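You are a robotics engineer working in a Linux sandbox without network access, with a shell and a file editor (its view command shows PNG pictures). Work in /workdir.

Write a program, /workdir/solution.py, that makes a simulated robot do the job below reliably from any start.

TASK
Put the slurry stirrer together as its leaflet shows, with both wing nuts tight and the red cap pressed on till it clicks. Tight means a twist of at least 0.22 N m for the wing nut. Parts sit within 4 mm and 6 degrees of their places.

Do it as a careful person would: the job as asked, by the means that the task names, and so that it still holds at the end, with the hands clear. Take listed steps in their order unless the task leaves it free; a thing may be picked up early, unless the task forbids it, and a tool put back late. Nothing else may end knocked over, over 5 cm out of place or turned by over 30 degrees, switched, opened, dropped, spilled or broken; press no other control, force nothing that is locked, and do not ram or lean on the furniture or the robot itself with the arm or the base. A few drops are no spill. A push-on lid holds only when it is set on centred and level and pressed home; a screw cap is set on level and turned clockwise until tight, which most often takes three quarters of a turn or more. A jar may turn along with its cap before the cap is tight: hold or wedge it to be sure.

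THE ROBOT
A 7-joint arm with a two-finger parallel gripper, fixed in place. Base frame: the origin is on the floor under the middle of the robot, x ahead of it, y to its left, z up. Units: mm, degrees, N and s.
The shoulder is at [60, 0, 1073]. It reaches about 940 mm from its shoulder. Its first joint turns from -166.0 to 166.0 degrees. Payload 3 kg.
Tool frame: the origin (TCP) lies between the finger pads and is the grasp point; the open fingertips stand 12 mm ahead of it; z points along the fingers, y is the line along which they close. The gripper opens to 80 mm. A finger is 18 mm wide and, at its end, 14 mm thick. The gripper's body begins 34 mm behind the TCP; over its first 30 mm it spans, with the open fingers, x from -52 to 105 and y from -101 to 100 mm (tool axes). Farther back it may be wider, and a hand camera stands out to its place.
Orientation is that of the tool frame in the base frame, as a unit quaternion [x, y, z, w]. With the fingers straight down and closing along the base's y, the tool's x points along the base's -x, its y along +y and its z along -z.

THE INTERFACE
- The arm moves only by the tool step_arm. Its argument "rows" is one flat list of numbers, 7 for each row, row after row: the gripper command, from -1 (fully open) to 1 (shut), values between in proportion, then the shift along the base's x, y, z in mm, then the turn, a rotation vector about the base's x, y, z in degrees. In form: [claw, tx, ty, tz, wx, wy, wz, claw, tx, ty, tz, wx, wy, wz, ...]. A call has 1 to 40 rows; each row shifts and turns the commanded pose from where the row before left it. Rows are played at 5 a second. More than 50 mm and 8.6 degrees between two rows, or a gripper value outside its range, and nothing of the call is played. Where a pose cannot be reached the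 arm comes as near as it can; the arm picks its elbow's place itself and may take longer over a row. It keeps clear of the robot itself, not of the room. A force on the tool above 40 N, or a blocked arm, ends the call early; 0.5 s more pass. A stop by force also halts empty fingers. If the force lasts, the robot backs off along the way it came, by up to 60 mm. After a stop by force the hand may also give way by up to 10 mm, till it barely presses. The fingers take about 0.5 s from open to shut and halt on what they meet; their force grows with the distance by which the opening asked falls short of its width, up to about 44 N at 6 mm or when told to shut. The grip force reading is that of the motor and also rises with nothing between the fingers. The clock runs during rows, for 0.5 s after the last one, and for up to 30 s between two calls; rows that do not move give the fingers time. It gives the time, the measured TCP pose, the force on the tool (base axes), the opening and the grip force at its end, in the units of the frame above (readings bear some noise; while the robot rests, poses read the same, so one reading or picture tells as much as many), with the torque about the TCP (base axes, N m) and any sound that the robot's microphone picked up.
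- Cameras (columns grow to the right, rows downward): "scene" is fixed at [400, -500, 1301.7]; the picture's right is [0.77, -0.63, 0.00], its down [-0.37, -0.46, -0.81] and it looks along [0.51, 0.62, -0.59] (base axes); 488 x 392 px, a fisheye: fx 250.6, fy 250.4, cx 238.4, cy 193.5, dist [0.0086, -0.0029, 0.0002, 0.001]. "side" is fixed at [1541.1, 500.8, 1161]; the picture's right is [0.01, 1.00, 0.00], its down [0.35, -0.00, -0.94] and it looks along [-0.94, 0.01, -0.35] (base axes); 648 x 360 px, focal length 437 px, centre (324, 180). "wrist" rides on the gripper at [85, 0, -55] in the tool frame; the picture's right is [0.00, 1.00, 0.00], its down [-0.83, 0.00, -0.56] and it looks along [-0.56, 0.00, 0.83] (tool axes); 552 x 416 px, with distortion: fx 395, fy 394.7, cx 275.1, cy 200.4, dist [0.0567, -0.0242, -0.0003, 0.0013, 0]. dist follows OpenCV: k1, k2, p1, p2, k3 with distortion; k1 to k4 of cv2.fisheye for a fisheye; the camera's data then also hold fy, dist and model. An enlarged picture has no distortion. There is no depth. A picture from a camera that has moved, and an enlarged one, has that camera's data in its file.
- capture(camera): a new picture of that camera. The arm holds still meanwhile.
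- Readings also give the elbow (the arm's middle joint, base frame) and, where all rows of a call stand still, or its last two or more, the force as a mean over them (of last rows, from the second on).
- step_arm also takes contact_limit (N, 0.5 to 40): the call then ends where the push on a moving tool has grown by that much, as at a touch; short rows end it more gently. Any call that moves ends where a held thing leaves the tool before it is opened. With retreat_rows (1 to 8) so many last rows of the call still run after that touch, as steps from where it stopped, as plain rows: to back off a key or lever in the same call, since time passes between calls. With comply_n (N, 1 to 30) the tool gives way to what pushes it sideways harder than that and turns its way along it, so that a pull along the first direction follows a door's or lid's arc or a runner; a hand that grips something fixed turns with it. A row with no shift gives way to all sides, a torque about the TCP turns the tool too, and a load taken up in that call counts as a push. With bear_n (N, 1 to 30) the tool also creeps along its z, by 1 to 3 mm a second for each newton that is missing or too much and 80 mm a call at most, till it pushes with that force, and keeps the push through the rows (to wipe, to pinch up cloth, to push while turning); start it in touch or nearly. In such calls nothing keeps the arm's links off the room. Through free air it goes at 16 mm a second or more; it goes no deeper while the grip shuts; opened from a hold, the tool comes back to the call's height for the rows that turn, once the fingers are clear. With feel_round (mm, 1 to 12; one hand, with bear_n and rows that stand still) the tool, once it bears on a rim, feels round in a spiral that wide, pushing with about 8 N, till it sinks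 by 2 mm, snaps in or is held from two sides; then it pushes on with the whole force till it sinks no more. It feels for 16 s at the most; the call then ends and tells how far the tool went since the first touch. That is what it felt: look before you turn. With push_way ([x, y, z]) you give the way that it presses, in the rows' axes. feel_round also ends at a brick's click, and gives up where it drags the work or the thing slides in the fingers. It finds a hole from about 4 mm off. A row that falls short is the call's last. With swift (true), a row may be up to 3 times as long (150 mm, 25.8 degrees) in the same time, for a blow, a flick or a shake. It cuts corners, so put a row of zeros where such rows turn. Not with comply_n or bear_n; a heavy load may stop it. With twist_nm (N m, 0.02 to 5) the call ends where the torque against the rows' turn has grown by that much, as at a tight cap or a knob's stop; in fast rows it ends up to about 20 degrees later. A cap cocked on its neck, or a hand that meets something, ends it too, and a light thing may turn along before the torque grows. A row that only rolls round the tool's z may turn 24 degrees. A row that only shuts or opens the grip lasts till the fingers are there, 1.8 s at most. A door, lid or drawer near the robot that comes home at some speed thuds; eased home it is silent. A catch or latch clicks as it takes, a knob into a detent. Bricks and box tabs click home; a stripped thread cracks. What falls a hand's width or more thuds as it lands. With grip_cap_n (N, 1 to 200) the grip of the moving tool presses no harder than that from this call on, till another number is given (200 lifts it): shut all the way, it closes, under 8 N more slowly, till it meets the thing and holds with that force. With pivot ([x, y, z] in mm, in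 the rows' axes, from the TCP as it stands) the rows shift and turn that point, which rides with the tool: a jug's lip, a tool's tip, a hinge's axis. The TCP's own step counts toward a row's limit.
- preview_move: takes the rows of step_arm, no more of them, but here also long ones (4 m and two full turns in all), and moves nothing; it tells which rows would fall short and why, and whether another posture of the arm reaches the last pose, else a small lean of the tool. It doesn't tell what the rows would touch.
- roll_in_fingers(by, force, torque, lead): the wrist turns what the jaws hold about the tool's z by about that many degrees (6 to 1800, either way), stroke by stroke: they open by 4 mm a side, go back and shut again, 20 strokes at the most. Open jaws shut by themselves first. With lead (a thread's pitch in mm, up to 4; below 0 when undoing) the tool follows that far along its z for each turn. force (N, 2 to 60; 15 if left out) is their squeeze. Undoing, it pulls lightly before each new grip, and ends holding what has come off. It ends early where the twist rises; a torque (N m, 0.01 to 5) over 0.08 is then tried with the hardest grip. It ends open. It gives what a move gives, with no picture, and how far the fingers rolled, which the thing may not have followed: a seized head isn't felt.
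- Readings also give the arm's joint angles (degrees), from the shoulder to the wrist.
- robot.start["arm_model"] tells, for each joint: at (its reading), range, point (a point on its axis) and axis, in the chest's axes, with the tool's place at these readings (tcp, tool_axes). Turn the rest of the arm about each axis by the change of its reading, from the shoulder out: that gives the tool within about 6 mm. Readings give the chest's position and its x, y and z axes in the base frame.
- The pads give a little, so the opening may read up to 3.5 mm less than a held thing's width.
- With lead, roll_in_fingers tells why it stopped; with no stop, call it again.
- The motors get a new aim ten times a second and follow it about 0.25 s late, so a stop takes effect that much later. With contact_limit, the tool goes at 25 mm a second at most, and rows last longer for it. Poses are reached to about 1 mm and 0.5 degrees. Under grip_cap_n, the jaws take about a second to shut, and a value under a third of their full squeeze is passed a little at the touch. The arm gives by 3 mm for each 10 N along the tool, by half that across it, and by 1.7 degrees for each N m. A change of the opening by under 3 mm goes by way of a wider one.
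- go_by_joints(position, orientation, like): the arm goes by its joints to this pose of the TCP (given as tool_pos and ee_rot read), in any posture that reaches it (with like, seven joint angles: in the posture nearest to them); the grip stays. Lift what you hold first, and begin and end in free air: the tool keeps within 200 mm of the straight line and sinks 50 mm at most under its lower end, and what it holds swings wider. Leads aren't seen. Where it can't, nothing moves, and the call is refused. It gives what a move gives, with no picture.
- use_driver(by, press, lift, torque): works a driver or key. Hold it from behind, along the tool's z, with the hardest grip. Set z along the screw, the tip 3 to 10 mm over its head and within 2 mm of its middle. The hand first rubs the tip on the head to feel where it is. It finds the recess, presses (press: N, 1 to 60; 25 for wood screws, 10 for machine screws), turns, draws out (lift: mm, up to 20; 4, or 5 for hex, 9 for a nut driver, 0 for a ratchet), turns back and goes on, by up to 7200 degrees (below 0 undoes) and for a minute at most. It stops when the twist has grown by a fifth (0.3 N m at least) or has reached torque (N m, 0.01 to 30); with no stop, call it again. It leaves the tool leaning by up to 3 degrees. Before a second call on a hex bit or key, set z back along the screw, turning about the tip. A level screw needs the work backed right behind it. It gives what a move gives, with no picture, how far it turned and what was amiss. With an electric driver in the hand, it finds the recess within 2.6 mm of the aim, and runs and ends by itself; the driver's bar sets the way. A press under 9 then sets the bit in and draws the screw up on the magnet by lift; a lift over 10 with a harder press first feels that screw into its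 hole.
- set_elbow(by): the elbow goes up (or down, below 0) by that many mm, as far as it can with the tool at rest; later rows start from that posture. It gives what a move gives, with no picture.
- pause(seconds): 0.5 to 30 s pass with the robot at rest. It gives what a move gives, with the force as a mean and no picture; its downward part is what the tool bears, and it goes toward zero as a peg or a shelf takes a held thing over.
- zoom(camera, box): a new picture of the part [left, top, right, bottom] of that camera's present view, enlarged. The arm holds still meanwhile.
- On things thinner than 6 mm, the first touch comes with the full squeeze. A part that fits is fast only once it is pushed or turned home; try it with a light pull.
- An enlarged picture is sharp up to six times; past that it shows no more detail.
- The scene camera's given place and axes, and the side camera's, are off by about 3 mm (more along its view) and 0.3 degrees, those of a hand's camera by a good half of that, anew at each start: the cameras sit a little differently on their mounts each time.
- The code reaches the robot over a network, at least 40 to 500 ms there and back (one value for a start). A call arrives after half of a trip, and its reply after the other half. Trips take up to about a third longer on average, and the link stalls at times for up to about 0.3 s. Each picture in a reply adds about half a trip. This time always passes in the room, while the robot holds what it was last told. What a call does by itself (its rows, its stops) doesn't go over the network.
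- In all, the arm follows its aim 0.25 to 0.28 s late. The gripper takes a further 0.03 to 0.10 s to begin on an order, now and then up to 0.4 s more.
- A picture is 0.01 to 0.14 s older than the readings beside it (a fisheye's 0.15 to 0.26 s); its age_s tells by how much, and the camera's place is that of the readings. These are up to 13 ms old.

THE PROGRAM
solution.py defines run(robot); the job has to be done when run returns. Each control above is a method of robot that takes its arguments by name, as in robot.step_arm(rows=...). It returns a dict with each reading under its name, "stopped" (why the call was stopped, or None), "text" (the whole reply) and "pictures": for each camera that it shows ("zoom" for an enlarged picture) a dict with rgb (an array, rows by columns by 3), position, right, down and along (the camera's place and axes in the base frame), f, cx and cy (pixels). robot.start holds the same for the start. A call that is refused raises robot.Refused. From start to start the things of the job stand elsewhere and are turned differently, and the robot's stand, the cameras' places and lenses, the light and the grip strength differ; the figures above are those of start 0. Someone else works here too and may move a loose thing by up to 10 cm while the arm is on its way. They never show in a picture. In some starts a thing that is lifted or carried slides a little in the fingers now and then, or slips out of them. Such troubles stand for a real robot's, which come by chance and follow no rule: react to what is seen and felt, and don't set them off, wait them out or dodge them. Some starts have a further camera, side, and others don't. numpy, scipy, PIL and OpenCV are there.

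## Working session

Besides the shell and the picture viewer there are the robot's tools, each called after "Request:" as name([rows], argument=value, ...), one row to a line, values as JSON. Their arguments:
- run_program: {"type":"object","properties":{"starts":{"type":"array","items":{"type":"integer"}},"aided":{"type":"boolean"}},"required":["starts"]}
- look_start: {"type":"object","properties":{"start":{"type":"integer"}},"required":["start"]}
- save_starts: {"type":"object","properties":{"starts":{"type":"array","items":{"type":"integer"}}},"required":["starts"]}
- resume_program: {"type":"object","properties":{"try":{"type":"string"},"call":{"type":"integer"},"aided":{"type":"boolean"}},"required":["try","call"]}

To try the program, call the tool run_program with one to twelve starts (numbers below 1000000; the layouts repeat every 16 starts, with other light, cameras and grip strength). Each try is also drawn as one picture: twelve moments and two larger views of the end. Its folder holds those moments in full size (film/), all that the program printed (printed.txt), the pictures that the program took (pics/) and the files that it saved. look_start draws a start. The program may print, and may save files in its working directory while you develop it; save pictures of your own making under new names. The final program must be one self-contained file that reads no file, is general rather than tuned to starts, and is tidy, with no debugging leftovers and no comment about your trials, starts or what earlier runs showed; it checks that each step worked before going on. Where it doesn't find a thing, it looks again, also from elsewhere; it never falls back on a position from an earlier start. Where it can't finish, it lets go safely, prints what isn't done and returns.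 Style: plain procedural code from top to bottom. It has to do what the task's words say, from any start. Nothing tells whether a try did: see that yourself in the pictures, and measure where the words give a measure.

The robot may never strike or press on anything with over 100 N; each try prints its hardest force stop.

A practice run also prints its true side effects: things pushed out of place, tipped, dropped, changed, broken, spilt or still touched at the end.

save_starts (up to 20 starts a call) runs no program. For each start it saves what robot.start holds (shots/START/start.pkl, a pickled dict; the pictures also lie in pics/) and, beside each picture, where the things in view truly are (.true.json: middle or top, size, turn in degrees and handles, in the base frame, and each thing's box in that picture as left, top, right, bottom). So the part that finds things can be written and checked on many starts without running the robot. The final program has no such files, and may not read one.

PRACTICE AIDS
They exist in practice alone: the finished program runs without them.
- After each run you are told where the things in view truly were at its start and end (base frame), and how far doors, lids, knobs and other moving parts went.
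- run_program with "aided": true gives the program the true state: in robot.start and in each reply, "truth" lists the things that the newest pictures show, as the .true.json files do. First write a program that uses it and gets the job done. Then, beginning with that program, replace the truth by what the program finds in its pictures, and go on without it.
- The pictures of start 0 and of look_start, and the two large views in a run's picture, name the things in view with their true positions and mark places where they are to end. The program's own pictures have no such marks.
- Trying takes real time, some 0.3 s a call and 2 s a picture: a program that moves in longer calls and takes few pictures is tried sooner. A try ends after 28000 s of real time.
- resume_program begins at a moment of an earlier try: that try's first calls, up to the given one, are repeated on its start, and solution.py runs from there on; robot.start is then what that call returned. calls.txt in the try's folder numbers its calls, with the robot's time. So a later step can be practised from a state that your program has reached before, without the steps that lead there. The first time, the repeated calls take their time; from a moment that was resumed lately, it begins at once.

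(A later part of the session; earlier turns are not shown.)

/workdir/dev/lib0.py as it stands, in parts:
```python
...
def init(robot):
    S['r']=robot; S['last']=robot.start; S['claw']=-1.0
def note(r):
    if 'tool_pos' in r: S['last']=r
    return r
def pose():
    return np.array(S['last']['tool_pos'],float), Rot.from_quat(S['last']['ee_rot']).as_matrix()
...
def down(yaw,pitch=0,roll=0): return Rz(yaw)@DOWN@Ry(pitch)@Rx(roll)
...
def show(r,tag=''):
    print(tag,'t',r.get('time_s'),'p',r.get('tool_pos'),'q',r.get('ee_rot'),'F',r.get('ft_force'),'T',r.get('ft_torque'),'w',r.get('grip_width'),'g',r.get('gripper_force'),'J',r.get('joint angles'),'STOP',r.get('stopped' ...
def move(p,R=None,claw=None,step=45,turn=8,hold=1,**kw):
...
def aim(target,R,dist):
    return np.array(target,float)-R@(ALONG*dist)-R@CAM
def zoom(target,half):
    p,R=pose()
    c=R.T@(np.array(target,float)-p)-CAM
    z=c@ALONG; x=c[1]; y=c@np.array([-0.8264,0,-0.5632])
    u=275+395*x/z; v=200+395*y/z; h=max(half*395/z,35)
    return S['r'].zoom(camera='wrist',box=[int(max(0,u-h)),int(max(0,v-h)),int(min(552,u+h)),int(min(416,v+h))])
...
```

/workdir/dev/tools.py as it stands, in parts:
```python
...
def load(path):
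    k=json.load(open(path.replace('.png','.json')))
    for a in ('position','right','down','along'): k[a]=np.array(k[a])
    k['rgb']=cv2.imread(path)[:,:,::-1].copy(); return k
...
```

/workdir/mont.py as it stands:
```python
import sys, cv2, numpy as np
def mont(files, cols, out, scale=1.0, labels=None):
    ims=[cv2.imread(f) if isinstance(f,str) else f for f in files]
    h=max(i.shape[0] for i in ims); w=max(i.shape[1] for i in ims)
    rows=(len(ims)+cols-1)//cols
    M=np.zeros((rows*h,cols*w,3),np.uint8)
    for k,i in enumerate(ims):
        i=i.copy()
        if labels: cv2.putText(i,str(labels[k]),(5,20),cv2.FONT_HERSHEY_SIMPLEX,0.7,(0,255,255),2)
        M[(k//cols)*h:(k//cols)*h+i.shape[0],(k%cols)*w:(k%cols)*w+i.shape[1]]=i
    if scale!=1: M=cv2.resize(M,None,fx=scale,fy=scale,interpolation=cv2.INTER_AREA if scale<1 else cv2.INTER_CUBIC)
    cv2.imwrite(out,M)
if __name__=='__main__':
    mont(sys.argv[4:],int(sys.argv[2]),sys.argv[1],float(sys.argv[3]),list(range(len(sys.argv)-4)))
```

View /workdir/v/a.png

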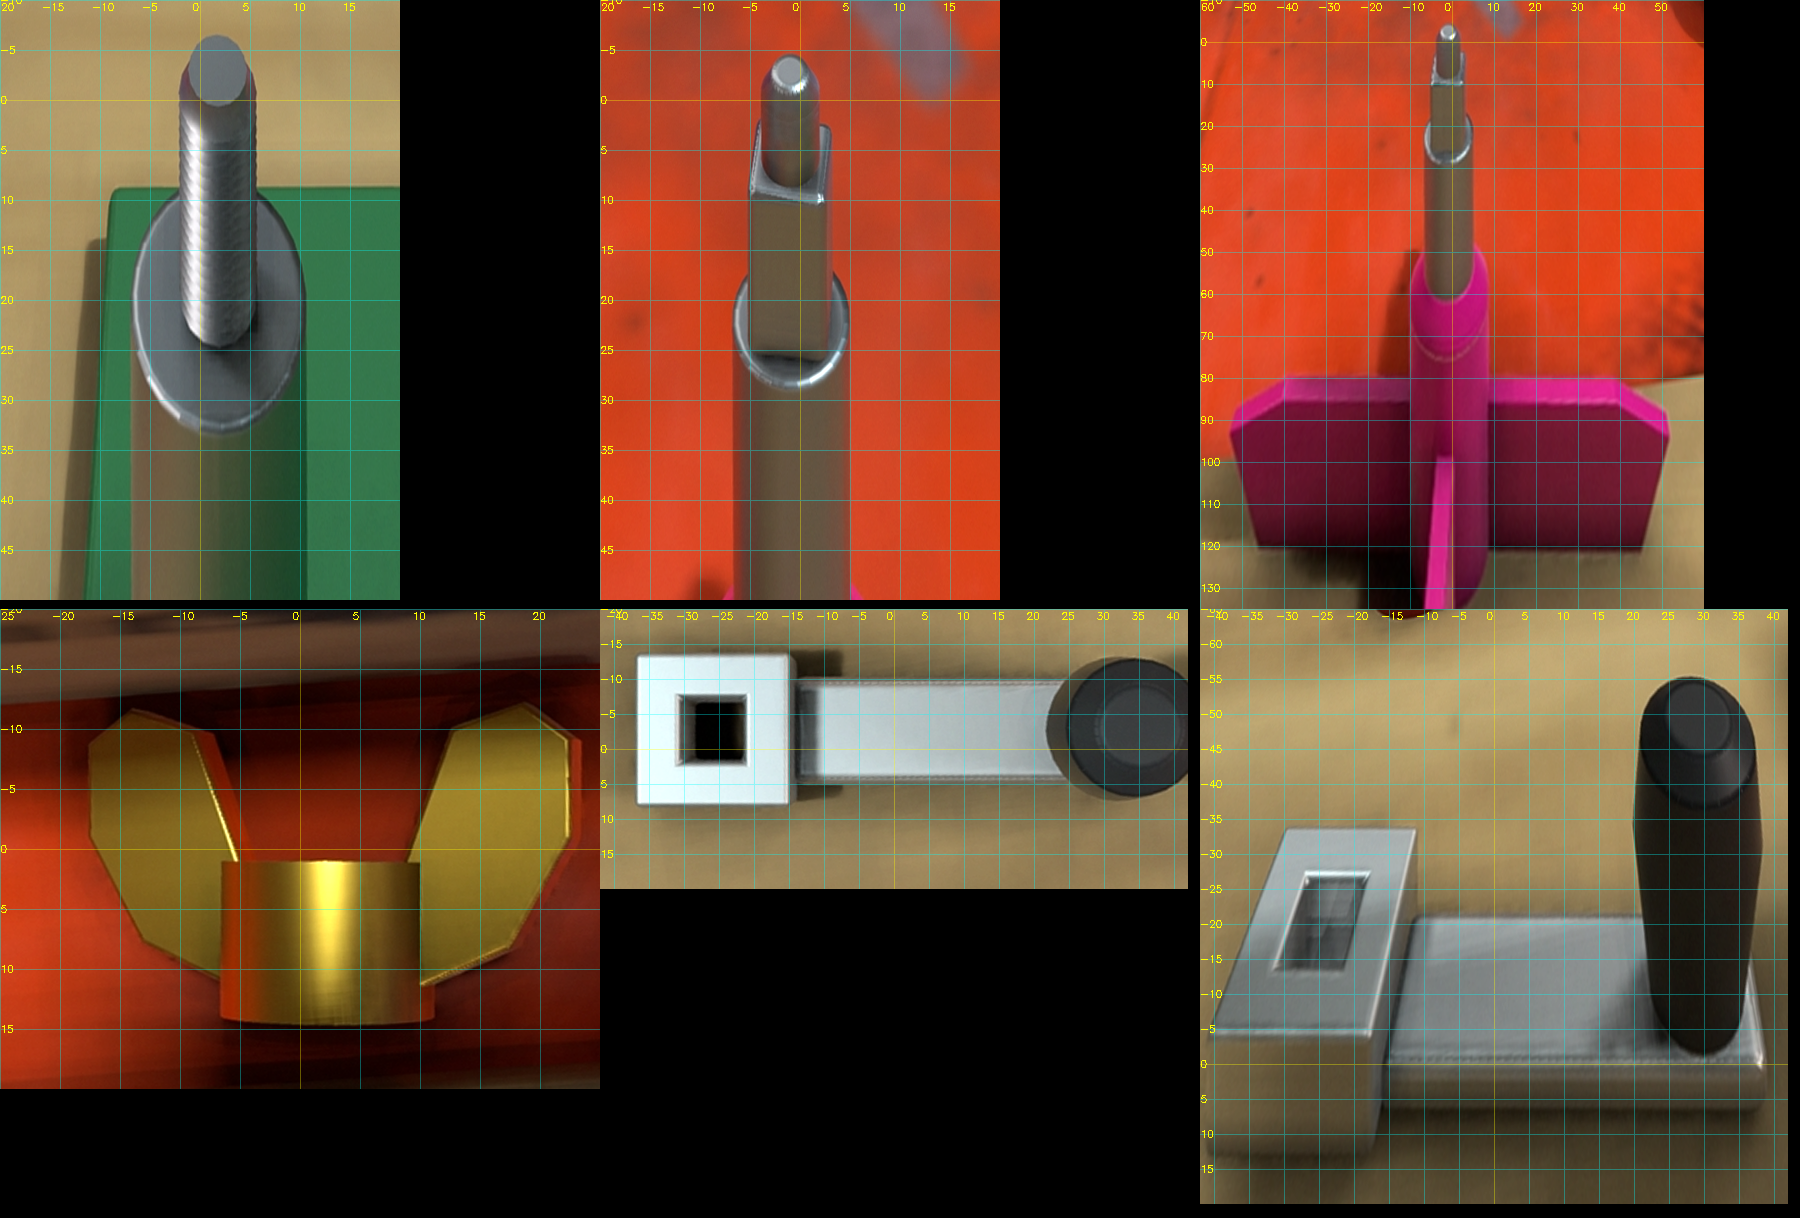

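```bash
cd /workdir; cat > dev/e3.py <<'E'
def run(robot):
    init(robot)
    T={}
    for t in robot.start['truth']: T.setdefault(t['name'],[]).append(t)
    print(T)
    out=[]
    # motion test
    r=move([500,300,1000],down(20),hold=0); show(r,'arrive')
    for i in range(3): r=note(robot.step_arm(rows=[-1,0,0,0,0,0,0])); show(r,'zero')
    r=note(robot.pause(seconds=1.0)); show(r,'pause'); print(r['text'])
    for d in ([0.3,0,0],[0.3,0,0],[0.3,0,0],[0,0.5,0],[0,0.5,0],[0,0,-0.5],[0,0,-0.5],[-2,0,0],[2,0,0],[0,-10,0],[0,10,0]):
        r=note(robot.step_arm(rows=[-1,*d,0,0,0])); show(r,str(d))
    for d in ([0.3,0,0],[0.3,0,0],[0,0.3,0],[0,0,0.3],[0,0,0.3]):
        r=note(robot.step_arm(rows=[-1,0,0,0,*d])); show(r,'rot'+str(d))
    print(robot.preview_move(rows=[-1,600,0,0,0,0,0]))
    print(robot.preview_move(rows=[-1,60,0,0,0,0,0]))
    def look(name,c,R,dist,halves):
        p=aim(c,R,dist)
        p0,_=pose()
        move([p0[0],p0[1],max(p0[2],960)],hold=0)
        move([p[0],p[1],max(p[2],960)],R,hold=0)
        r=move(p,R,hold=2); show(r,name)
        for h in halves:
            z=zoom(h[0],h[1]) if isinstance(h,tuple) else zoom(c,h)
            out.append((name,r,z['pictures']['zoom']))
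    c=np.array([578,395,800.]); a=[578,293,865]; b=[578,497,865]
    for yaw,pitch,d in [(0,20,330),(90,10,330),(-60,10,300),(170,20,330),(30,-15,330)]:
        look('stand',c,down(yaw,pitch),d,[140,(a,22),(b,22)])
    for name,half,dist,views in [('small stirrer bowl',90,280,[(40,0),(10,-15),(110,0)]),('stirrer paddle',75,250,[(0,-15),(90,20),(-50,10)]),('bridge bar',130,270,[(0,20),(90,0),(170,0)]),('crank',45,190,[(-40,-12),(48,0),(138,30)]),('shaft cap',20,180,[(0,-15),(90,25)]),('wing nut',28,200,[(0,-10),(60,20),(130,0)])]:
        t=T[name][-1]
        for yaw,pitch in views:
            hs=[half]
            if 'paddle' in name: hs.append((np.array(t['centre'])+[0,0,50],20))
            look(name,t['centre'],down(yaw,pitch),dist,hs)
    pickle.dump((T,out),open('views.pkl','wb'))
E
cat dev/lib0.py dev/e3.py > solution.py
```

```text
(no output)
```

Request:
run_program(starts=[8], aided=true)

```text
start 8: the program ran to its end; ended at 144 s after 124 calls; force stops 0; side effects: none; picture: runs/006_start8/film.png
truly, at the start (base frame, mm): small stirrer bowl middle [583.0, 617.0, 795.0], turned -90.0 degrees; stirrer paddle middle [626.0, 180.0, 820.0], turned -26.0 degrees; bridge bar middle [412.0, 424.0, 766.0], turned 70.0 degrees; crank middle [455.0, 257.0, 782.0], turned -132.0 degrees; wing nut middle [397.0, 697.0, 772.0], turned -93.0 degrees; wing nut middle [408.0, 652.0, 772.0], turned 4.0 degrees; shaft cap middle [505.0, 168.0, 768.0], turned -97.0 degrees; stirrer leaflet middle [619.0, -176.0, 883.0], turned -72.0 degrees
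truly, at the end (base frame, mm): small stirrer bowl middle [583.0, 617.0, 795.0], turned -90.0 degrees; stirrer paddle middle [626.0, 180.0, 820.0], turned -26.0 degrees; bridge bar middle [412.0, 424.0, 766.0], turned 70.0 degrees; crank middle [455.0, 257.0, 782.0], turned -132.0 degrees; wing nut middle [397.0, 697.0, 772.0], turned -93.0 degrees; wing nut middle [408.0, 652.0, 772.0], turned 4.0 degrees; shaft cap middle [505.0, 168.0, 768.0], turned -97.0 degrees; low brown carton middle [533.0, 875.0, 797.0], turned 90.0 degrees; plywood work board middle [528.0, 395.0, 754.0], turned -90.0 degrees; stirrer stand middle [578.0, 395.0, 819.0], turned -90.0 degrees
w 80.0 g 0.1 J [111.6, 74.8, -95.2, 137.2, 82.7, 69.1, -27.2] STOP None
stirrer paddle t 71.9 p [625.5, 179.7, 981.3] q [-0.696, 0.696, -0.122, -0.123] F [-0.3, -0.2, -0.1] T [-0.01, 0.0, 0.0] w 80.0 g 0.0 J [88.9, 68.3, -88.5, 105.5, 49.6, 78.4, -101.8] STOP None
stirrer paddle t 78.4 p [607.8, 201.1, 979.1] q [0.42, 0.903, 0.036, -0.077] F [0.4, -0.5, -0.1] T [-0.01, -0.01, 0.01] w 80.0 g 0.0 J [85.1, 72.9, -95.5, 108.2, 76.4, 98.6, 26.4] STOP None
bridge bar t 82.8 p [406.3, 423.5, 947.0] q [0.0, 0.984, -0.001, -0.176] F [-0.1, -0.5, 0.1] T [0.03, -0.01, -0.01] w 80.0 g 0.0 J [113.1, 70.3, -91.0, 108.9, 72.7, 104.9, 5.0] STOP None
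bridge bar t 88.0 p [412.7, 356.4, 934.0] q [-0.707, 0.707, -0.004, -0.001] F [-0.7, -0.2, -0.2] T [-0.01, -0.02, 0.01] w 80.0 g 0.1 J [128.4, 69.2, -92.9, 129.9, 71.7, 78.8, -90.3] STOP None
bridge bar t 93.1 p [477.4, 411.9, 934.9] q [0.996, -0.086, 0.002, 0.002] F [0.3, -0.8, 0.4] T [-0.03, 0.01, 0.01] w 80.0 g 0.1 J [113.8, 59.5, -82.5, 113.6, 63.5, 72.0, -163.6] STOP None
crank t 101.8 p [430.0, 300.3, 902.1] q [0.485, 0.869, -0.033, 0.094] F [0.3, 0.0, 0.0] T [-0.03, 0.01, -0.03] w 80.0 g 0.0 J [-41.8, 74.2, 92.5, 134.8, -84.1, 89.5, -208.8] STOP None
crank t 104.5 p [429.2, 299.5, 959.3] q [0.486, 0.868, -0.034, 0.095] F [0.5, 0.8, -0.4] T [0.02, 0.0, 0.03] w 80.0 g 0.0 J [-39.5, 87.6, 103.6, 132.9, -86.1, 107.5, -208.7] STOP None
crank t 111.6 p [431.4, 277.7, 881.7] q [0.902, -0.344, 0.244, 0.094] F [-0.6, 0.1, -0.8] T [0.0, 0.0, 0.0] w 80.0 g 0.1 J [-37.6, 74.0, 90.1, 139.1, -97.6, 102.2, -37.8] STOP None
shaft cap t 118.6 p [466.8, 166.2, 854.1] q [-0.003, 0.991, -0.002, 0.131] F [-0.1, 0.5, -0.4] T [0.01, 0.03, -0.04] w 80.0 g 0.1 J [-71.8, 82.2, 85.6, 149.6, -104.7, 78.3, 79.8] STOP None
shaft cap t 124.7 p [504.9, 192.7, 859.3] q [-0.688, 0.693, -0.153, -0.151] F [0.3, 0.1, 0.4] T [0.0, 0.03, 0.05] w 80.0 g 0.1 J [-44.4, 76.4, 86.3, 125.1, -85.6, 103.6, -10.4] STOP None
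wing nut t 130.4 p [362.2, 652.4, 875.1] q [-0.001, 0.996, 0.002, 0.089] F [-0.7, -0.4, -0.1] T [-0.04, 0.0, -0.01] w 80.0 g 0.0 J [18.9, 75.2, 76.4, 84.0, -83.7, 80.1, 101.3] STOP None
wing nut t 137.5 p [405.1, 658.7, 941.7] q [-0.42, 0.898, -0.071, -0.109] F [1.1, 0.4, -0.2] T [0.02, 0.02, -0.02] w 80.0 g 0.0 J [47.8, 77.9, 70.4, 25.1, -63.8, 107.5, 22.0] STOP None
wing nut t 143.6 p [426.3, 631.1, 880.3] q [0.907, -0.421, 0.0, 0.004] F [-0.4, 0.1, 1.1] T [0.03, -0.03, 0.01] w 80.0 g 0.0 J [15.7, 78.8, 79.0, 75.4, -76.0, 82.8, -41.2] STOP None
```

```bash
cd /workdir; R=$(ls -d runs/* | tail -1); sed -n 2,42p $R/printed.txt | cut -c1-330 | sed 's/ F \[.*J / J /'
```

```text
arrive t 2.8 p [500.6, 299.7, 1001.9] q [-0.173, 0.985, -0.001, -0.002] J [31.9, 2.2, 2.3, 126.7, -0.1, 51.3, 14.3] STOP None
zero t 4.3 p [500.6, 299.8, 1001.9] q [-0.173, 0.985, -0.001, -0.002] J [31.9, 2.2, 2.3, 126.6, -0.1, 51.3, 14.4] STOP None
zero t 5.1 p [500.6, 299.8, 1001.9] q [-0.173, 0.985, -0.001, -0.002] J [31.9, 2.2, 2.3, 126.6, -0.1, 51.3, 14.4] STOP None
zero t 5.9 p [500.6, 299.8, 1001.9] q [-0.173, 0.985, -0.001, -0.002] J [31.9, 2.2, 2.3, 126.6, -0.1, 51.3, 14.4] STOP None
pause t 7.5 p [500.6, 299.8, 1001.9] q [-0.173, 0.985, -0.001, -0.002] J [31.9, 2.2, 2.3, 126.6, -0.1, 51.3, 14.4] STOP None
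time_s: 7.5
tool_pos: [500.6, 299.8, 1001.9]
ee_rot: [-0.173, 0.985, -0.001, -0.002]
ft_force: [-0.4, 0.4, 1.2]
mean force: [-0.02, -0.39, 0.03]
ft_torque: [-0.01, 0.02, 0.02]
grip_width: 80.0
gripper_force: 0.0
joint angles: [31.9, 2.2, 2.3, 126.6, -0.1, 51.3, 14.4]
elbow: [137.6, 54.8, 1386.8]
chest position: [-0.1, 0.1, 1073.0]
chest axes: [[1.0, 0.0, 0.0], [0.0, 1.0, 0.0], [0.0, 0.0, 1.0]]
[0.3, 0, 0] t 8.3 p [500.5, 299.6, 1000.8] q [-0.173, 0.985, -0.001, -0.002] J [31.9, 2.3, 2.3, 126.7, -0.1, 51.2, 14.4] STOP None
[0.3, 0, 0] t 9.1 p [500.5, 299.6, 1000.8] q [-0.173, 0.985, -0.001, -0.002] J [31.9, 2.3, 2.3, 126.7, -0.1, 51.2, 14.4] STOP None
[0.3, 0, 0] t 9.9 p [501.4, 299.9, 1000.0] q [-0.173, 0.985, -0.001, -0.002] J [31.9, 2.5, 2.3, 126.6, -0.2, 51.1, 14.3] STOP None
[0, 0.5, 0] t 10.7 p [501.5, 299.7, 1000.9] q [-0.173, 0.985, -0.001, -0.001] J [31.9, 2.4, 2.3, 126.5, -0.2, 51.2, 14.3] STOP None
[0, 0.5, 0] t 11.5 p [501.3, 300.8, 1000.8] q [-0.173, 0.985, -0.001, -0.002] J [31.9, 2.5, 2.4, 126.4, -0.2, 51.3, 14.4] STOP None
[0, 0, -0.5] t 12.3 p [501.5, 300.6, 999.8] q [-0.173, 0.985, -0.001, -0.002] J [31.9, 2.6, 2.4, 126.5, -0.2, 51.1, 14.4] STOP None
[0, 0, -0.5] t 13.1 p [501.3, 300.7, 998.7] q [-0.173, 0.985, -0.001, -0.002] J [31.9, 2.6, 2.4, 126.5, -0.2, 51.0, 14.4] STOP None
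[-2, 0, 0] t 13.9 p [499.1, 301.5, 998.9] q [-0.173, 0.985, -0.001, -0.002] J [32.0, 2.4, 2.5, 126.9, -0.2, 50.9, 14.6] STOP None
[2, 0, 0] t 14.7 p [501.3, 301.8, 998.9] q [-0.173, 0.985, -0.001, -0.002] J [31.9, 2.7, 2.4, 126.4, -0.2, 51.0, 14.5] STOP None
[0, -10, 0] t 15.4 p [500.6, 291.8, 998.7] q [-0.173, 0.985, 0.0, -0.001] J [31.5, 1.7, 2.1, 127.8, -0.1, 50.7, 13.6] STOP None
[0, 10, 0] t 16.3 p [500.4, 301.7, 999.2] q [-0.173, 0.985, -0.001, -0.002] J [31.9, 2.6, 2.6, 126.6, -0.2, 51.1, 14.7] STOP None
rot[0.3, 0, 0] t 17.1 p [500.3, 301.5, 999.0] q [-0.174, 0.985, 0.003, 0.003] J [31.8, 2.2, 2.5, 127.2, 0.2, 50.1, 14.3] STOP None
rot[0.3, 0, 0] t 17.9 p [500.3, 301.5, 999.1] q [-0.174, 0.985, 0.003, 0.003] J [31.8, 2.2, 2.5, 127.2, 0.2, 50.1, 14.3] STOP None
rot[0, 0.3, 0] t 18.7 p [500.4, 300.5, 999.4] q [-0.173, 0.985, 0.009, -0.002] J [31.6, 2.3, 2.4, 127.1, 1.1, 50.4, 13.5] STOP None
rot[0, 0, 0.3] t 19.4 p [500.4, 301.2, 999.3] q [-0.178, 0.984, 0.008, -0.001] J [31.7, 2.3, 2.5, 126.9, 1.0, 50.5, 13.1] STOP None
rot[0, 0, 0.3] t 20.3 p [500.4, 301.2, 999.3] q [-0.178, 0.984, 0.008, -0.001] J [31.7, 2.4, 2.5, 126.9, 1.0, 50.5, 13.1] STOP None
{'stopped': None, 'text': 'would fall short: row 1 (row 1: the arm is stretched; short by 305.0 mm and 0.0 degrees; no clear posture reaches the last pose from here)', 'would fall short': 'row 1 (row 1: the arm is stretched; short by 305.0 mm and 0.0 degrees; no clear posture reaches the last pose from here)', 'truth': [{'name':
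{'stopped': None, 'text': 'every row is in reach', 'every row is in reach': '', 'truth': [{'name': 'small stirrer bowl', 'centre': [583.0, 617.0, 795.0], 'size': [154.0, 154.0, 73.0], 'yaw': -90.0, 'tilt': 0, 'foot_top_z': [759.0, 832.0]}, {'name': 'stirrer paddle', 'centre': [626.0, 180.0, 820.0], 'size': [106.0, 106.0, 123.0],
stand t 24.0 p [558.3, 394.2, 1040.6] q [-0.001, 0.985, -0.001, -0.174] J [32.3, 27.6, 3.3, 82.6, 9.8, 86.5, 33.3] STOP None
stand t 29.3 p [577.4, 333.3, 1031.2] q [0.705, -0.704, 0.061, 0.062] J [25.1, 17.2, 11.2, 100.9, -12.2, 68.6, -49.0] STOP None
stand t 36.1 p [552.8, 438.2, 1005.1] q [0.499, 0.862, 0.044, -0.076] J [42.2, 21.9, -3.2, 99.2, 13.2, 58.0, 92.5] STOP None
stand t 41.0 p [575.2, 417.4, 1021.0] q [0.861, 0.492, 0.123, -0.037] J [103.8, 74.1, -96.3, 103.8, 84.1, 82.2, 118.8] STOP None
stand t 47.8 p [444.8, 317.5, 983.6] q [-0.256, 0.958, 0.034, 0.128] J [132.0, 72.5, -100.2, 138.5, 80.4, 71.5, -39.0] STOP None
small stirrer bowl t 52.1 p [526.8, 569.4, 971.9] q [-0.339, 0.941, -0.001, -0.001] J [93.1, 73.0, -83.3, 70.6, 71.6, 89.6, -16.0] STOP None
```

```bash
cd /workdir; cat > dev/p1_geom.py <<'E'
import cv2
import numpy as np
from scipy.spatial.transform import Rotation

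# ---------------------------------------------------------------- frames (4 x 4 matrices, mm and degrees)


def shift(x=0.0, y=0.0, z=0.0):
    frame = np.eye(4)
    frame[:3, 3] = x, y, z
    return frame


def turn(x=0.0, y=0.0, z=0.0):
    """The turn by a rotation vector."""
    frame = np.eye(4)
    frame[:3, :3] = cv2.Rodrigues(np.radians([x, y, z]))[0]
    return frame


def nudge(six):
    return shift(*six[:3]) @ turn(*six[3:6])


def inv(frame):
    back = np.eye(4)
    back[:3, :3] = frame[:3, :3].T
    back[:3, 3] = -frame[:3, 3] @ frame[:3, :3]
    return back


def apply(frame, points):
    return np.asarray(points, float) @ frame[:3, :3].T + frame[:3, 3]


def unit(vectors):
    return vectors / (np.linalg.norm(vectors, axis=-1, keepdims=True) + 1e-12)


def rotvec(frame):
    return Rotation.from_matrix(frame[:3, :3]).as_rotvec(degrees=True)


def angle(a, b):
    return float(np.degrees(np.arccos(np.clip(unit(np.asarray(a, float)) @ unit(np.asarray(b, float)), -1, 1))))


def wrap(degrees, period=360):
    return (degrees + period / 2) % period - period / 2


# ---------------------------------------------------------------- shapes: a solid is a stack of closed rings of points


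def lathe(profile, x=0.0, sides=32):
    """A round solid about a vertical axis at x; the profile lists (radius, height), going up on the outside."""
    a = np.arange(sides) * 2 * np.pi / sides
    return np.array([np.c_[x + r * np.cos(a), r * np.sin(a), np.full(sides, z)] for r, z in profile])


def prism(corners, low, high):
    """An upright prism over a convex outline, given counter-clockwise."""
    rim = np.array(corners, float)
    middle = np.tile(rim.mean(0), (len(rim), 1))
    return np.array([np.c_[ring, np.full(len(rim), z)] for ring, z in
                     ((middle, low), (rim, low), (rim, high), (middle, high))])


def block(x0, x1, y0, y1, z0, z1):
    return prism([(x0, y0), (x1, y0), (x1, y1), (x0, y1)], z0, z1)


def fin(corners, thickness, heading):
    """An upright plate whose outline is given as (radius, height)."""
    return apply(turn(z=heading) @ turn(x=90), prism(corners, -thickness / 2, thickness / 2))


def build(solids):
    """The faces of a list of solids, and their edges with the normals of the faces on either side."""
    faces, edges = [], []
    for rings in solids:
        after = np.roll(rings, -1, 1)
        normals = unit(np.cross(after[1:] - rings[:-1], rings[1:] - after[:-1]))
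        faces.append(np.stack([rings[:-1], after[:-1], after[1:], rings[1:], normals], 2).reshape(-1, 5, 3))
        padded = np.concatenate([-normals[:1], normals, -normals[-1:]])
        edges.append(np.stack([rings, after, padded[:-1], padded[1:]], 2).reshape(-1, 4, 3))
        edges.append(np.stack([rings[:-1], rings[1:], np.roll(normals, 1, 1), normals], 2).reshape(-1, 4, 3))
    faces, edges = np.concatenate(faces), np.concatenate(edges)
    bend = (edges[:, 2] * edges[:, 3]).sum(1)
    real = (bend < 0.99999) & (np.linalg.norm(edges[:, 0] - edges[:, 1], axis=1) > 1e-6)
    return {'solids': solids, 'faces': faces, 'edges': edges[real], 'crease': bend[real] < 0.9}

E
cat > dev/p3_fit.py <<'E'

# ---------------------------------------------------------------- fitting shapes to the edges in pictures


def make_view(picture, tool, jaws):
    """A picture made ready for fitting; tool is the pose of the hand that took it."""
    rgb = cv2.GaussianBlur(picture['rgb'].astype(np.float32), (0, 0), 0.9)
    tone = np.log(rgb + 0.25 * rgb.mean() + 3)
    slopes = [cv2.Sobel(tone, cv2.CV_32F, *order, scale=0.125) for order in ((1, 0), (0, 1))]
    return {'rgb': rgb, 'slopes': slopes, 'tool': tool, 'jaws': jaws, 'f': picture['f'],
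            'centre': np.array([picture['cx'], picture['cy']]) - 0.5, 'size': np.array(rgb.shape[1::-1])}


def camera_of(view):
    return view['tool'] @ STATE['mount']


def pixels(view, points):
    """Where points given in the camera's frame show in the picture."""
    return view['centre'] + view['f'] * points[..., :2] / np.maximum(points[..., 2:], 5.0)


def sample(image, places):
    places = places.astype(np.float32)
    return cv2.remap(image, places[..., 0], places[..., 1], cv2.INTER_LINEAR, borderMode=cv2.BORDER_REPLICATE)


def hidden(points, eye, model):
    """Which of the points a shape hides from the eye (all in the shape's frame)."""
    corners, normals = model['faces'][:, :4] - eye, model['faces'][:, 4]
    depth = (corners[:, 0] * normals).sum(1)
    corners, normals, depth = corners[depth < 0], normals[depth < 0], depth[depth < 0]
    rays = points - eye
    behind = rays @ normals.T < depth - 0.15
    for k in range(4):
        behind &= rays @ np.cross(corners[:, k], corners[:, (k + 1) % 4]).T <= 1e-6
    return behind.any(1)


def visible_edges(model, pose, view, spacing, screens=()):
    """Points along the edges that the view shows of a shape, and the edges' normals in the picture.

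    pose is the shape's frame as the camera has it; screens are (shape, pose) that may stand in the way.
    """
    eye = inv(pose)[:3, 3]
    edges = model['edges']
    facing = np.einsum('nij,nj->ni', edges[:, 2:], eye - edges[:, 0]) > 0
    edges = edges[(facing[:, 0] != facing[:, 1]) | (model['crease'] & facing[:, 0])]
    ends = pixels(view, apply(pose, edges[:, :2]))
    run = ends[:, 1] - ends[:, 0]
    length = np.minimum(np.linalg.norm(run, axis=1), 3000) + 1e-9
    total = np.cumsum(length)
    marks = np.arange(spacing / 2, total[-1], spacing)
    which = np.searchsorted(total, marks)
    share = ((total[which] - marks) / length[which])[:, None]
    points = edges[which, 0] * share + edges[which, 1] * (1 - share)
    normals = unit(run[which])[:, ::-1] * [1, -1]
    seen = apply(pose, points)
    places = pixels(view, seen)
    keep = (seen[:, 2] > 20) & (places > 4).all(1) & (places < view['size'] - 5).all(1)
    for shape, frame in [(model, pose), *screens]:
        back = inv(frame)
        keep[keep] = ~hidden(apply(back, seen[keep]), back[:3, 3], shape)
    return points[keep], normals[keep]


def edge_strength(view, places, normals):
    """From 0 to 1: how clear an edge with the given normal the picture has at each place."""
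    dx, dy = (sample(slope, places) for slope in view['slopes'])
    nx, ny = normals[:, 0, None, None], normals[:, 1, None, None]
    across, along = np.linalg.norm(dx * nx + dy * ny, axis=-1), np.linalg.norm(dy * nx - dx * ny, axis=-1)
    excess = np.maximum(across - 1.5 * along, 0)
    return excess / (excess + 0.035)


def nearest_edges(view, places, normals, reach):
    """For each place, the offset along its normal to the likeliest edge in the picture, and that edge's strength."""
    steps = np.arange(-np.ceil(reach) - 1, np.ceil(reach) + 2)
    strength = edge_strength(view, places[:, None] + steps[None, :, None] * normals[:, None], normals)
    before, here, after = strength[:, :-2], strength[:, 1:-1], strength[:, 2:]
    merit = np.where((here >= before) & (here > after), here, 0) * np.exp(-(steps[1:-1] / reach) ** 2)
    best = (np.arange(len(places)), merit.argmax(1))
    fine = 0.5 * (after[best] - before[best]) / np.maximum(2 * here[best] - before[best] - after[best], 1e-6)
    return steps[1:-1][best[1]] + np.clip(fine, -0.5, 0.5), np.where(merit[best] > 0, here[best], 0)


def fit(model, views, placed, spread, reaches, screens=lambda view: (), spacing=5):
    """Adjusts parameters so that a shape's edges fall on those in the views.

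    placed(parameters, view) gives the shape's frame as that view's camera has it, and spread tells how far each
    parameter may be from zero. Gives the parameters and the share of the shape's edges that were found.
    """
    spread = np.array(spread, float)
    values = np.zeros(len(spread))
    score = 0.0
    for reach in reaches:
        slopes, misses, weights = [], [], []
        for view in views:
            pose = placed(values, view)
            points, normals = visible_edges(model, pose, view, spacing, screens(view))
            if len(points) < 5:
                continue
            places = pixels(view, apply(pose, points))
            miss, weight = nearest_edges(view, places, normals, reach)
            moved = [pixels(view, apply(placed(values + step, view), points)) for step in 1e-3 * np.eye(len(spread))]
            slopes.append(((np.array(moved) - places) * normals).sum(-1).T * 1e3)
            misses.append(miss)
            weights.append(weight)
        if not slopes:
            return values, 0.0
        slopes, misses, weights = np.concatenate(slopes), np.concatenate(misses), np.concatenate(weights)
        change = np.zeros(len(spread))
        for tolerance in (0.6 * reach, 0.35 * reach, 0.25 * reach):
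            trust = 0.2 * weights ** 2 / (1 + ((misses - slopes @ change) / tolerance) ** 2) / max(tolerance, 0.7) ** 2
            change = np.linalg.solve((slopes.T * trust) @ slopes + np.diag(spread ** -2),
                                     slopes.T @ (trust * misses) - values * spread ** -2)
        values = values + change
        score = float(np.mean(weights * np.exp(-((misses - slopes @ change) / 1.5) ** 2)))
    return values, score

E
cat > dev/dimfit.py <<'E'
import sys; sys.path.insert(0,'/workdir/dev')
import pickle
from tools import load, mont
exec(open('/workdir/dev/p1_geom.py').read()); exec(open('/workdir/dev/p3_fit.py').read())
MOUNT=shift(85,0,-55)@turn(y=-34.2)@turn(z=90)
STATE={'mount':MOUNT.copy()}
def V(k,jaws=80):
    T=np.eye(4); T[:3,:3]=Rotation.from_matrix(np.c_[k['right'],k['down'],k['along']]).as_matrix(); T[:3,3]=k['position']
    return make_view(k,T@inv(MOUNT),jaws)
def fingers(w):
    s=[block(-9.5,9.5,w/2,w/2+15,-6.5,12.5), apply(turn(z=90)@turn(x=90),prism([(w/2+7,-6),(w/2+12,-34),(w/2+27,-34),(w/2+27,-22),(w/2+16,-6)],-11,11))]
    return build(s+[apply(turn(z=180),x) for x in s])
def scr(view): return [(fingers(view['jaws']),inv(STATE['mount']))]
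def draw(view,model,pose,screens=None,s=1):
    im=np.clip(view['rgb'][:,:,::-1]*1.2,0,255).astype(np.uint8).copy()
    im=cv2.resize(im,None,fx=s,fy=s,interpolation=cv2.INTER_CUBIC)
    P=inv(camera_of(view))@pose
    pts,_=visible_edges(model,P,view,3/s,scr(view) if screens is None else screens)
    for u,v in (pixels(view,apply(P,pts))+0.5)*s-0.5: im[int(round(v)),int(round(u))]=(0,255,0)
    return im
def dimfit(maker,dims,groups,cal=False,reaches=(14,10,8,6,5,4,3,3,2,2,2),dsig=1.0,psig=(5,5,3,0.01,0.01,5)):
    """groups: list of [pose, views]; edges are matched by index so the dims can vary."""
    names=list(dims); d=np.array([dims[n] for n in names],float); d0=d.copy(); nd=len(d); m=np.zeros(6); M0=STATE['mount'].copy()
    G=len(groups); x=np.zeros((G,6))
    for it,reach in enumerate(reaches):
        model=build(maker(**dict(zip(names,d))))
        alts=[build(maker(**dict(zip(names,d+1e-3*e))))['edges'] for e in np.eye(nd)]
        STATE['mount']=M0@nudge(m)
        J=[];r=[];w=[]
        for g,(P0,views) in enumerate(groups):
            for v in views:
                f=lambda xx,mm: inv(v['tool']@M0@nudge(mm))@P0@nudge(xx)
                P=f(x[g],m); pts,nr=visible_edges(model,P,v,4,scr(v))
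                if len(pts)<5: continue
                E=model['edges']; ab=E[:,1]-E[:,0]
                t=np.clip(((pts[:,None]-E[None,:,0])*ab).sum(-1)/(ab*ab).sum(-1),0,1)
                dist=np.linalg.norm(E[None,:,0]+t[...,None]*ab-pts[:,None],axis=-1); k=dist.argmin(1); t=t[np.arange(len(k)),k][:,None]
                uv=pixels(v,apply(P,pts)); mi,we=nearest_edges(v,uv,nr,reach)
                j=np.zeros((len(pts),nd+6+6*G)); D=lambda PP,q: ((pixels(v,apply(PP,q))-uv)*nr).sum(1)*1e3
                for i,A in enumerate(alts):
                    if len(A)==len(E): j[:,i]=D(P,A[k,0]*(1-t)+A[k,1]*t)
                for i,e in enumerate(np.eye(6)*1e-3):
                    j[:,nd+i]=D(f(x[g],m+e),pts); j[:,nd+6+6*g+i]=D(f(x[g]+e,m),pts)
                J.append(j);r.append(mi);w.append(we)
        J=np.concatenate(J);r=np.concatenate(r);w=np.concatenate(w)
        sg=np.r_[np.full(nd,dsig if it>1 else 0.02),[2,2,2,.3,.3,.3] if cal else [1e-4]*6,np.tile(psig,G)]; cur=np.r_[d-d0,m,x.ravel()]; ch=np.zeros(len(sg))
        for tol in (0.6*reach,0.35*reach,0.25*reach):
            tr=0.2*w**2/(1+((r-J@ch)/tol)**2)/max(tol,.7)**2
            ch=np.linalg.solve((J.T*tr)@J+np.diag(sg**-2.),J.T@(tr*r)-cur*sg**-2.)
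        d=d+ch[:nd]; m=m+ch[nd:nd+6]; x=x+ch[nd+6:].reshape(G,6)
    STATE['mount']=M0@nudge(m)
    print('score',np.mean(w*np.exp(-((r-J@ch)/1.5)**2)).round(3),'medres',np.median(np.abs((r-J@ch)[w>.5])).round(2),{n:round(float(a),2) for n,a in zip(names,d)},'mount',m.round(2))
    poses=[g[0]@nudge(xx) for g,xx in zip(groups,x)]
    for P in poses: print('  pose',P[:3,3].round(2),rotvec(P).round(2))
    return dict(zip(names,d)),poses
E
cat > dev/d1.py <<'E'
exec(open('/workdir/dev/dimfit.py').read())
T,out=pickle.load(open('/workdir/runs/006_start8/views.pkl','rb'))
def stand(h,ri,ro,rh,ric,px,pr,ph,sr,sc,st,w,l):
    s=[block(-l,l,-w,w,0,h),lathe([(ro,h),(ro,rh),(ric,rh),(ri,h)],sides=64)]
    for x in (-px,px): s.append(lathe([(pr,h),(pr,ph),(sr,ph),(sr,sc),(st,120),(0,120)],x))
    return s
vs=[V(k) for n,r,k in out if n=='stand']
d,P=dimfit(stand,dict(h=8,ri=55.5,ro=63,rh=14,ric=56,px=102,pr=9,ph=96,sr=4,sc=118,st=3,w=72,l=120),[[shift(578,395,759)@turn(z=-90),vs]],cal=True,reaches=(25,20,14,10,8,6,5,4,3,3,2,2,2),dsig=2)
pickle.dump(STATE['mount'],open('/workdir/dev/mount8.pkl','wb'))
m=build(stand(**d))
mont([draw(v,m,P[0]) for v in vs[:6]+vs[12:15]],3,'/workdir/v/a.png')
E
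time python3 dev/d1.py
```

```text
score 0.602 medres 0.41 {'h': 10.21, 'ri': 60.83, 'ro': 61.18, 'rh': 15.89, 'ric': 58.63, 'px': 101.97, 'pr': 8.99, 'ph': 97.01, 'sr': 3.92, 'sc': 116.91, 'st': 3.02, 'w': 71.93, 'l': 119.88} mount [-0.65  1.11 -2.36  0.   -0.11  0.04]
  pose [578.04 396.22 760.02] [ 1.00e-02  2.00e-02 -8.98e+01]
real	0m15.251s
user	0m21.473s
sys	0m0.837s
```

View /workdir/v/a.png

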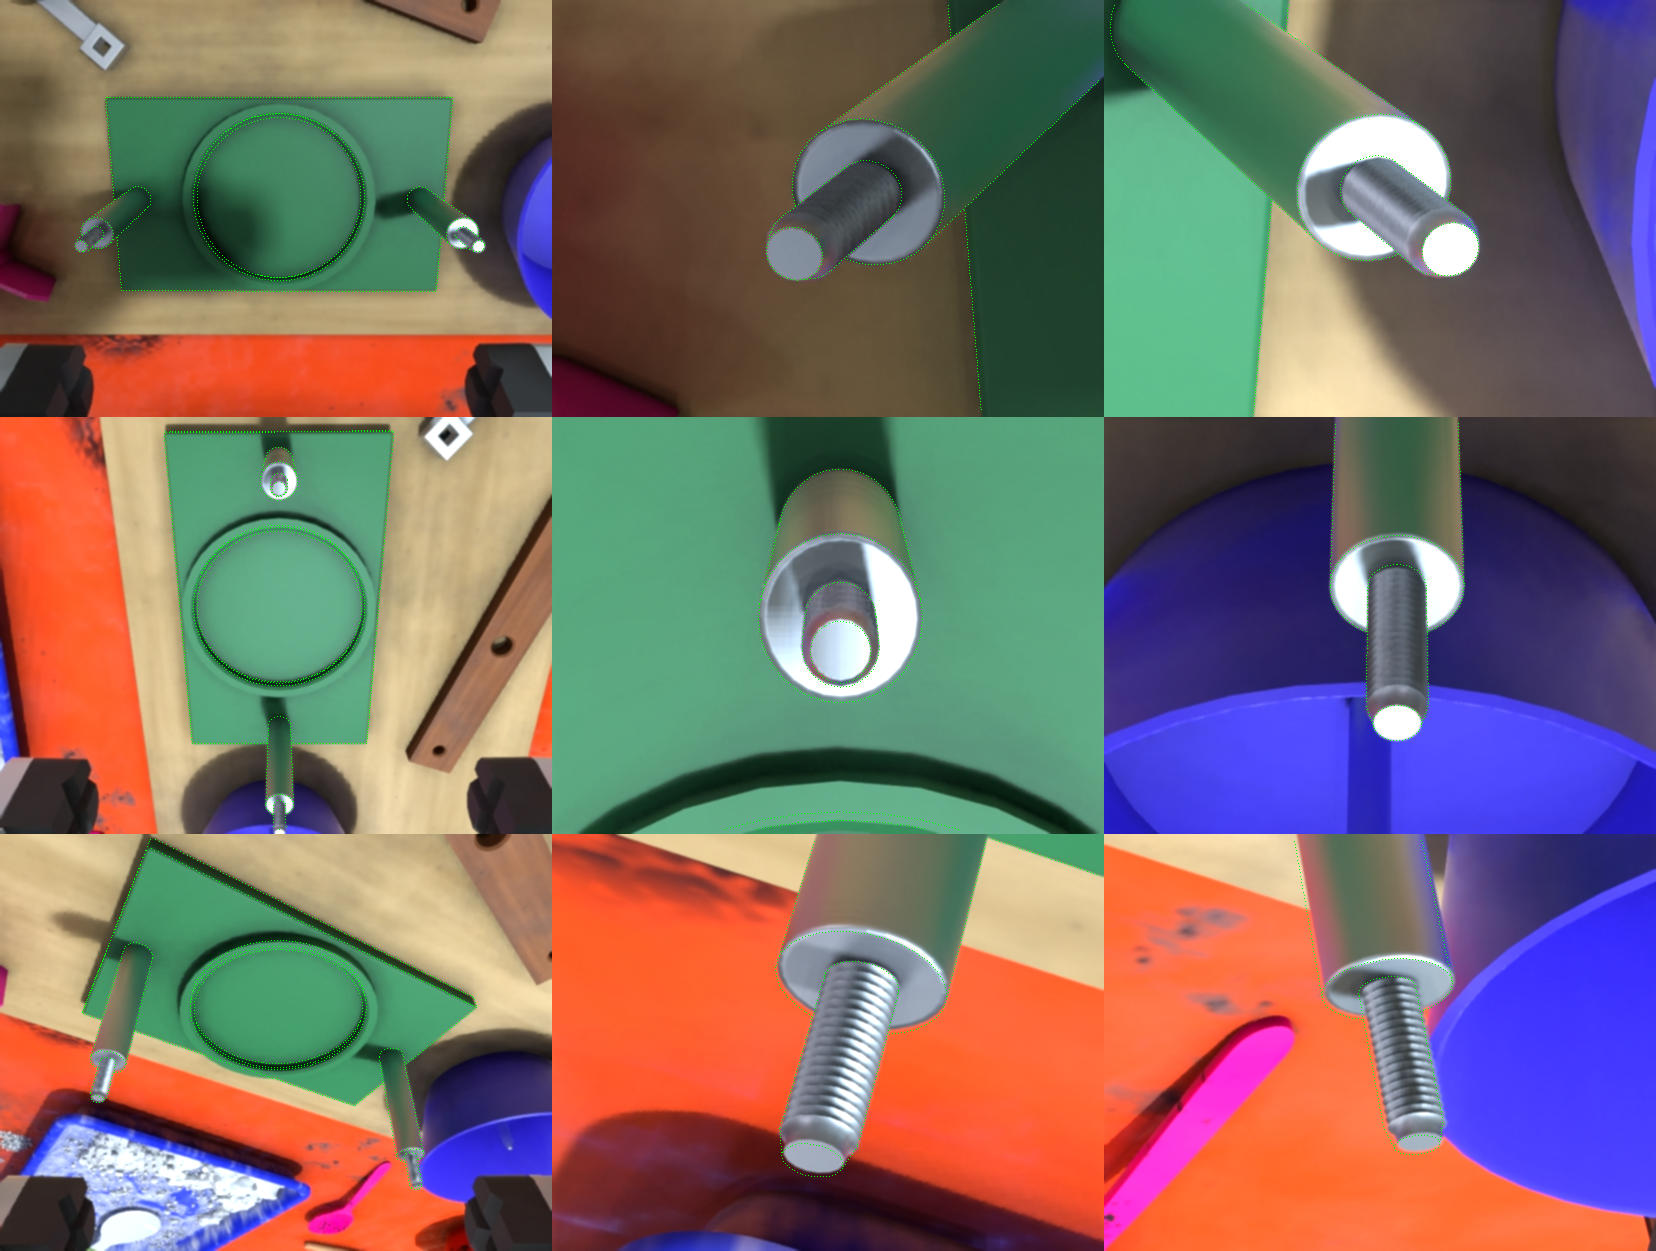

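```bash
cd /workdir; sed -i 's/h=8,ri=55.5,ro=63,rh=14,ric=56,px=102,pr=9,ph=96,sr=4,sc=118/h=11,ri=57.5,ro=68.5,rh=18,ric=61,px=102,pr=9,ph=97,sr=4,sc=117.5/; s/reaches=(25,20,14,10,8,6,5,4,3,3,2,2,2)/reaches=(25,20,14,10,5,4,4,3,3,2,2,2,2,2)/' dev/d1.py; sed -i 's/dsig if it>1 else/dsig if it>3 else/' dev/dimfit.py; python3 dev/d1.py
cat > dev/d2.py <<'E'
exec(open('/workdir/dev/dimfit.py').read())
T,out=pickle.load(open('/workdir/runs/006_start8/views.pkl','rb'))
STATE['mount']=pickle.load(open('/workdir/dev/mount8.pkl','rb'))
def bowl(rb,rt,h,ri,rf,zf,pr,pz,pt,ph): return [lathe([(0,0),(rb,0),(rt,h),(ri,h),(rf,zf),(0,zf)],sides=48),lathe([(pr,zf),(pr,pz),(pt,ph),(0,ph)],sides=16)]
def paddle(hr,hz,hz2,hr2,sr,sz,q,qz,pr,pz,pt,b1,b2,bz2,b3,bz3,th):
    return [lathe([(0,0),(hr,0),(hr,hz),(hr2,hz2),(sr,hz2+.01),(sr,sz),(0,sz)]),block(-q,q,-q,q,sz,qz),lathe([(pr,qz),(pr,pz),(pt,123),(0,123)])]+[fin([(8,0),(b1,0),(b2,bz2),(b3,bz3),(8,bz3)],th,a) for a in (0,90,180,270)]
def bar(l,w,h,px,r1,r2): return [block(-l,l,-w,w,0,h)]+[lathe([(r,h),(r-1,h-1)],x) for x,r in ((-px,r1),(0,r2),(px,r1))]
def crank(b,bh,q,aw,ah,al,kx,k0,k1,kz1,k2,kz2,k3,kh): return [block(-b,b,-b,b,0,bh),block(b,al,-aw,aw,0,ah),lathe([(k0,ah),(k1,kz1),(k2,kz2),(k3,kh),(0,kh)],kx),apply(turn(z=45),lathe([(q*2**.5,bh),(q*2**.5-1,bh-1)],sides=4))]
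def cap(r,z1,r2,h): return [lathe([(0,0),(r,0),(r,z1),(r2,h),(0,h)])]
def nut(r,h,ri,th,a0,a1,b1,a2,b2,b3,a4,b4,a5,b5,a6): return [lathe([(ri,0),(r,0),(r,h),(ri,h),(ri,0)])]+[fin([(7,a0),(a1,b1),(a2,b2),(a2,b3),(a4,b4),(a5,b5),(a6,h-1)],th,a) for a in (0,180)]
ims=[]
for name,mk,dims,off in [('small stirrer bowl',bowl,dict(rb=57,rt=77,h=73,ri=74.5,rf=54,zf=3,pr=3.5,pz=57,pt=1.5,ph=59),0),
  ('stirrer paddle',paddle,dict(hr=9.5,hz=58,hz2=66,hr2=7,sr=6,sz=99,q=4,qz=115,pr=3,pz=121.5,pt=1.7,b1=46,b2=53,bz2=30,b3=40,bz3=38,th=4),0),
  ('bridge bar',bar,dict(l=120,w=19,h=14,px=102,r1=6,r2=8.5),0),
  ('crank',crank,dict(b=11,bh=14,q=5.2,aw=7.5,ah=6,al=64,kx=56,k0=6.5,k1=9,kz1=33,k2=8,kz2=43,k3=4.5,kh=46),-27),
  ('shaft cap',cap,dict(r=11,z1=15,r2=7,h=18),0),
  ('wing nut',nut,dict(r=9,h=14,ri=4.2,th=4.6,a0=3,a1=15.5,b1=7,a2=21,b2=16,b3=23.5,a4=17,b4=26,a5=11,b5=24,a6=7),0)]:
    t=T[name][-1]; vs=[V(k) for n,r,k in out if n==name]
    P0=shift(t['centre'][0],t['centre'][1]+1.2,759.5)@turn(z=t['yaw'])@shift(off)
    print(name)
    d,P=dimfit(mk,dims,[[P0,vs]],reaches=(16,12,8,8,10,8,6,5,4,3,3,2,2),dsig=1.0,psig=(3,3,.5,.01,.01,3))
    m=build(mk(**d)); ims+=[draw(v,m,P[0]) for v in vs[:2]]
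mont(ims,4,'/workdir/v/a.png',0.9)
E
python3 dev/d2.py
```

```text
score 0.585 medres 0.46 {'h': 10.2, 'ri': 60.87, 'ro': 67.39, 'rh': 16.77, 'ric': 61.26, 'px': 101.95, 'pr': 9.0, 'ph': 96.98, 'sr': 3.93, 'sc': 116.76, 'st': 3.02, 'w': 71.93, 'l': 119.85} mount [-0.68  1.07 -2.33 -0.01 -0.1   0.02]
  pose [578.03 396.23 760.04] [ 1.000e-02  2.000e-02 -8.978e+01]
small stirrer bowl
score 0.733 medres 0.36 {'rb': 56.1, 'rt': 77.45, 'h': 72.34, 'ri': 77.44, 'rf': 53.45, 'zf': 3.92, 'pr': 3.88, 'pz': 56.65, 'pt': 1.63, 'ph': 57.98} mount [ 0. -0.  0.  0.  0. -0.]
  pose [583.06 618.54 759.17] [  0.     0.   -90.13]
stirrer paddle
score 0.581 medres 0.47 {'hr': 9.54, 'hz': 59.56, 'hz2': 66.16, 'hr2': 6.02, 'sr': 5.99, 'sz': 98.42, 'q': 3.75, 'qz': 114.73, 'pr': 2.98, 'pz': 120.93, 'pt': 1.79, 'b1': 45.68, 'b2': 52.74, 'bz2': 28.2, 'b3': 39.97, 'bz3': 35.89, 'th': 3.82} mount [-0. -0. -0.  0. -0.  0.]
  pose [626.21 181.26 759.59] [ -0.   -0.  -25.8]
bridge bar
score 0.768 medres 0.22 {'l': 120.28, 'w': 19.07, 'h': 13.54, 'px': 101.68, 'r1': 4.66, 'r2': 7.59} mount [-0. -0.  0.  0. -0.  0.]
  pose [412.04 424.98 759.69] [ 0.  -0.  70.4]
crank
score 0.592 medres 0.5 {'b': 10.81, 'bh': 14.34, 'q': 4.93, 'aw': 7.96, 'ah': 4.31, 'al': 63.97, 'kx': 55.04, 'k0': 6.64, 'k1': 9.51, 'kz1': 32.1, 'k2': 8.51, 'kz2': 41.44, 'k3': 4.68, 'kh': 44.94} mount [ 0. -0.  0.  0.  0.  0.]
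  pose [472.97 278.46 760.99] [  -0.     -0.   -131.45]
shaft cap
score 0.535 medres 0.45 {'r': 11.0, 'z1': 15.01, 'r2': 7.04, 'h': 18.07} mount [ 0. -0. -0.  0.  0.  0.]
  pose [505.29 169.11 759.23] [ -0.     0.   -96.99]
wing nut
score 0.569 medres 0.55 {'r': 9.04, 'h': 12.9, 'ri': 4.4, 'th': 4.89, 'a0': 2.28, 'a1': 16.09, 'b1': 6.05, 'a2': 20.97, 'b2': 15.62, 'b3': 23.01, 'a4': 17.19, 'b4': 25.47, 'a5': 11.05, 'b5': 24.08, 'a6': 7.54} mount [-0. -0. -0.  0. -0.  0.]
  pose [407.98 653.06 759.47] [ 0.   -0.    4.16]
```

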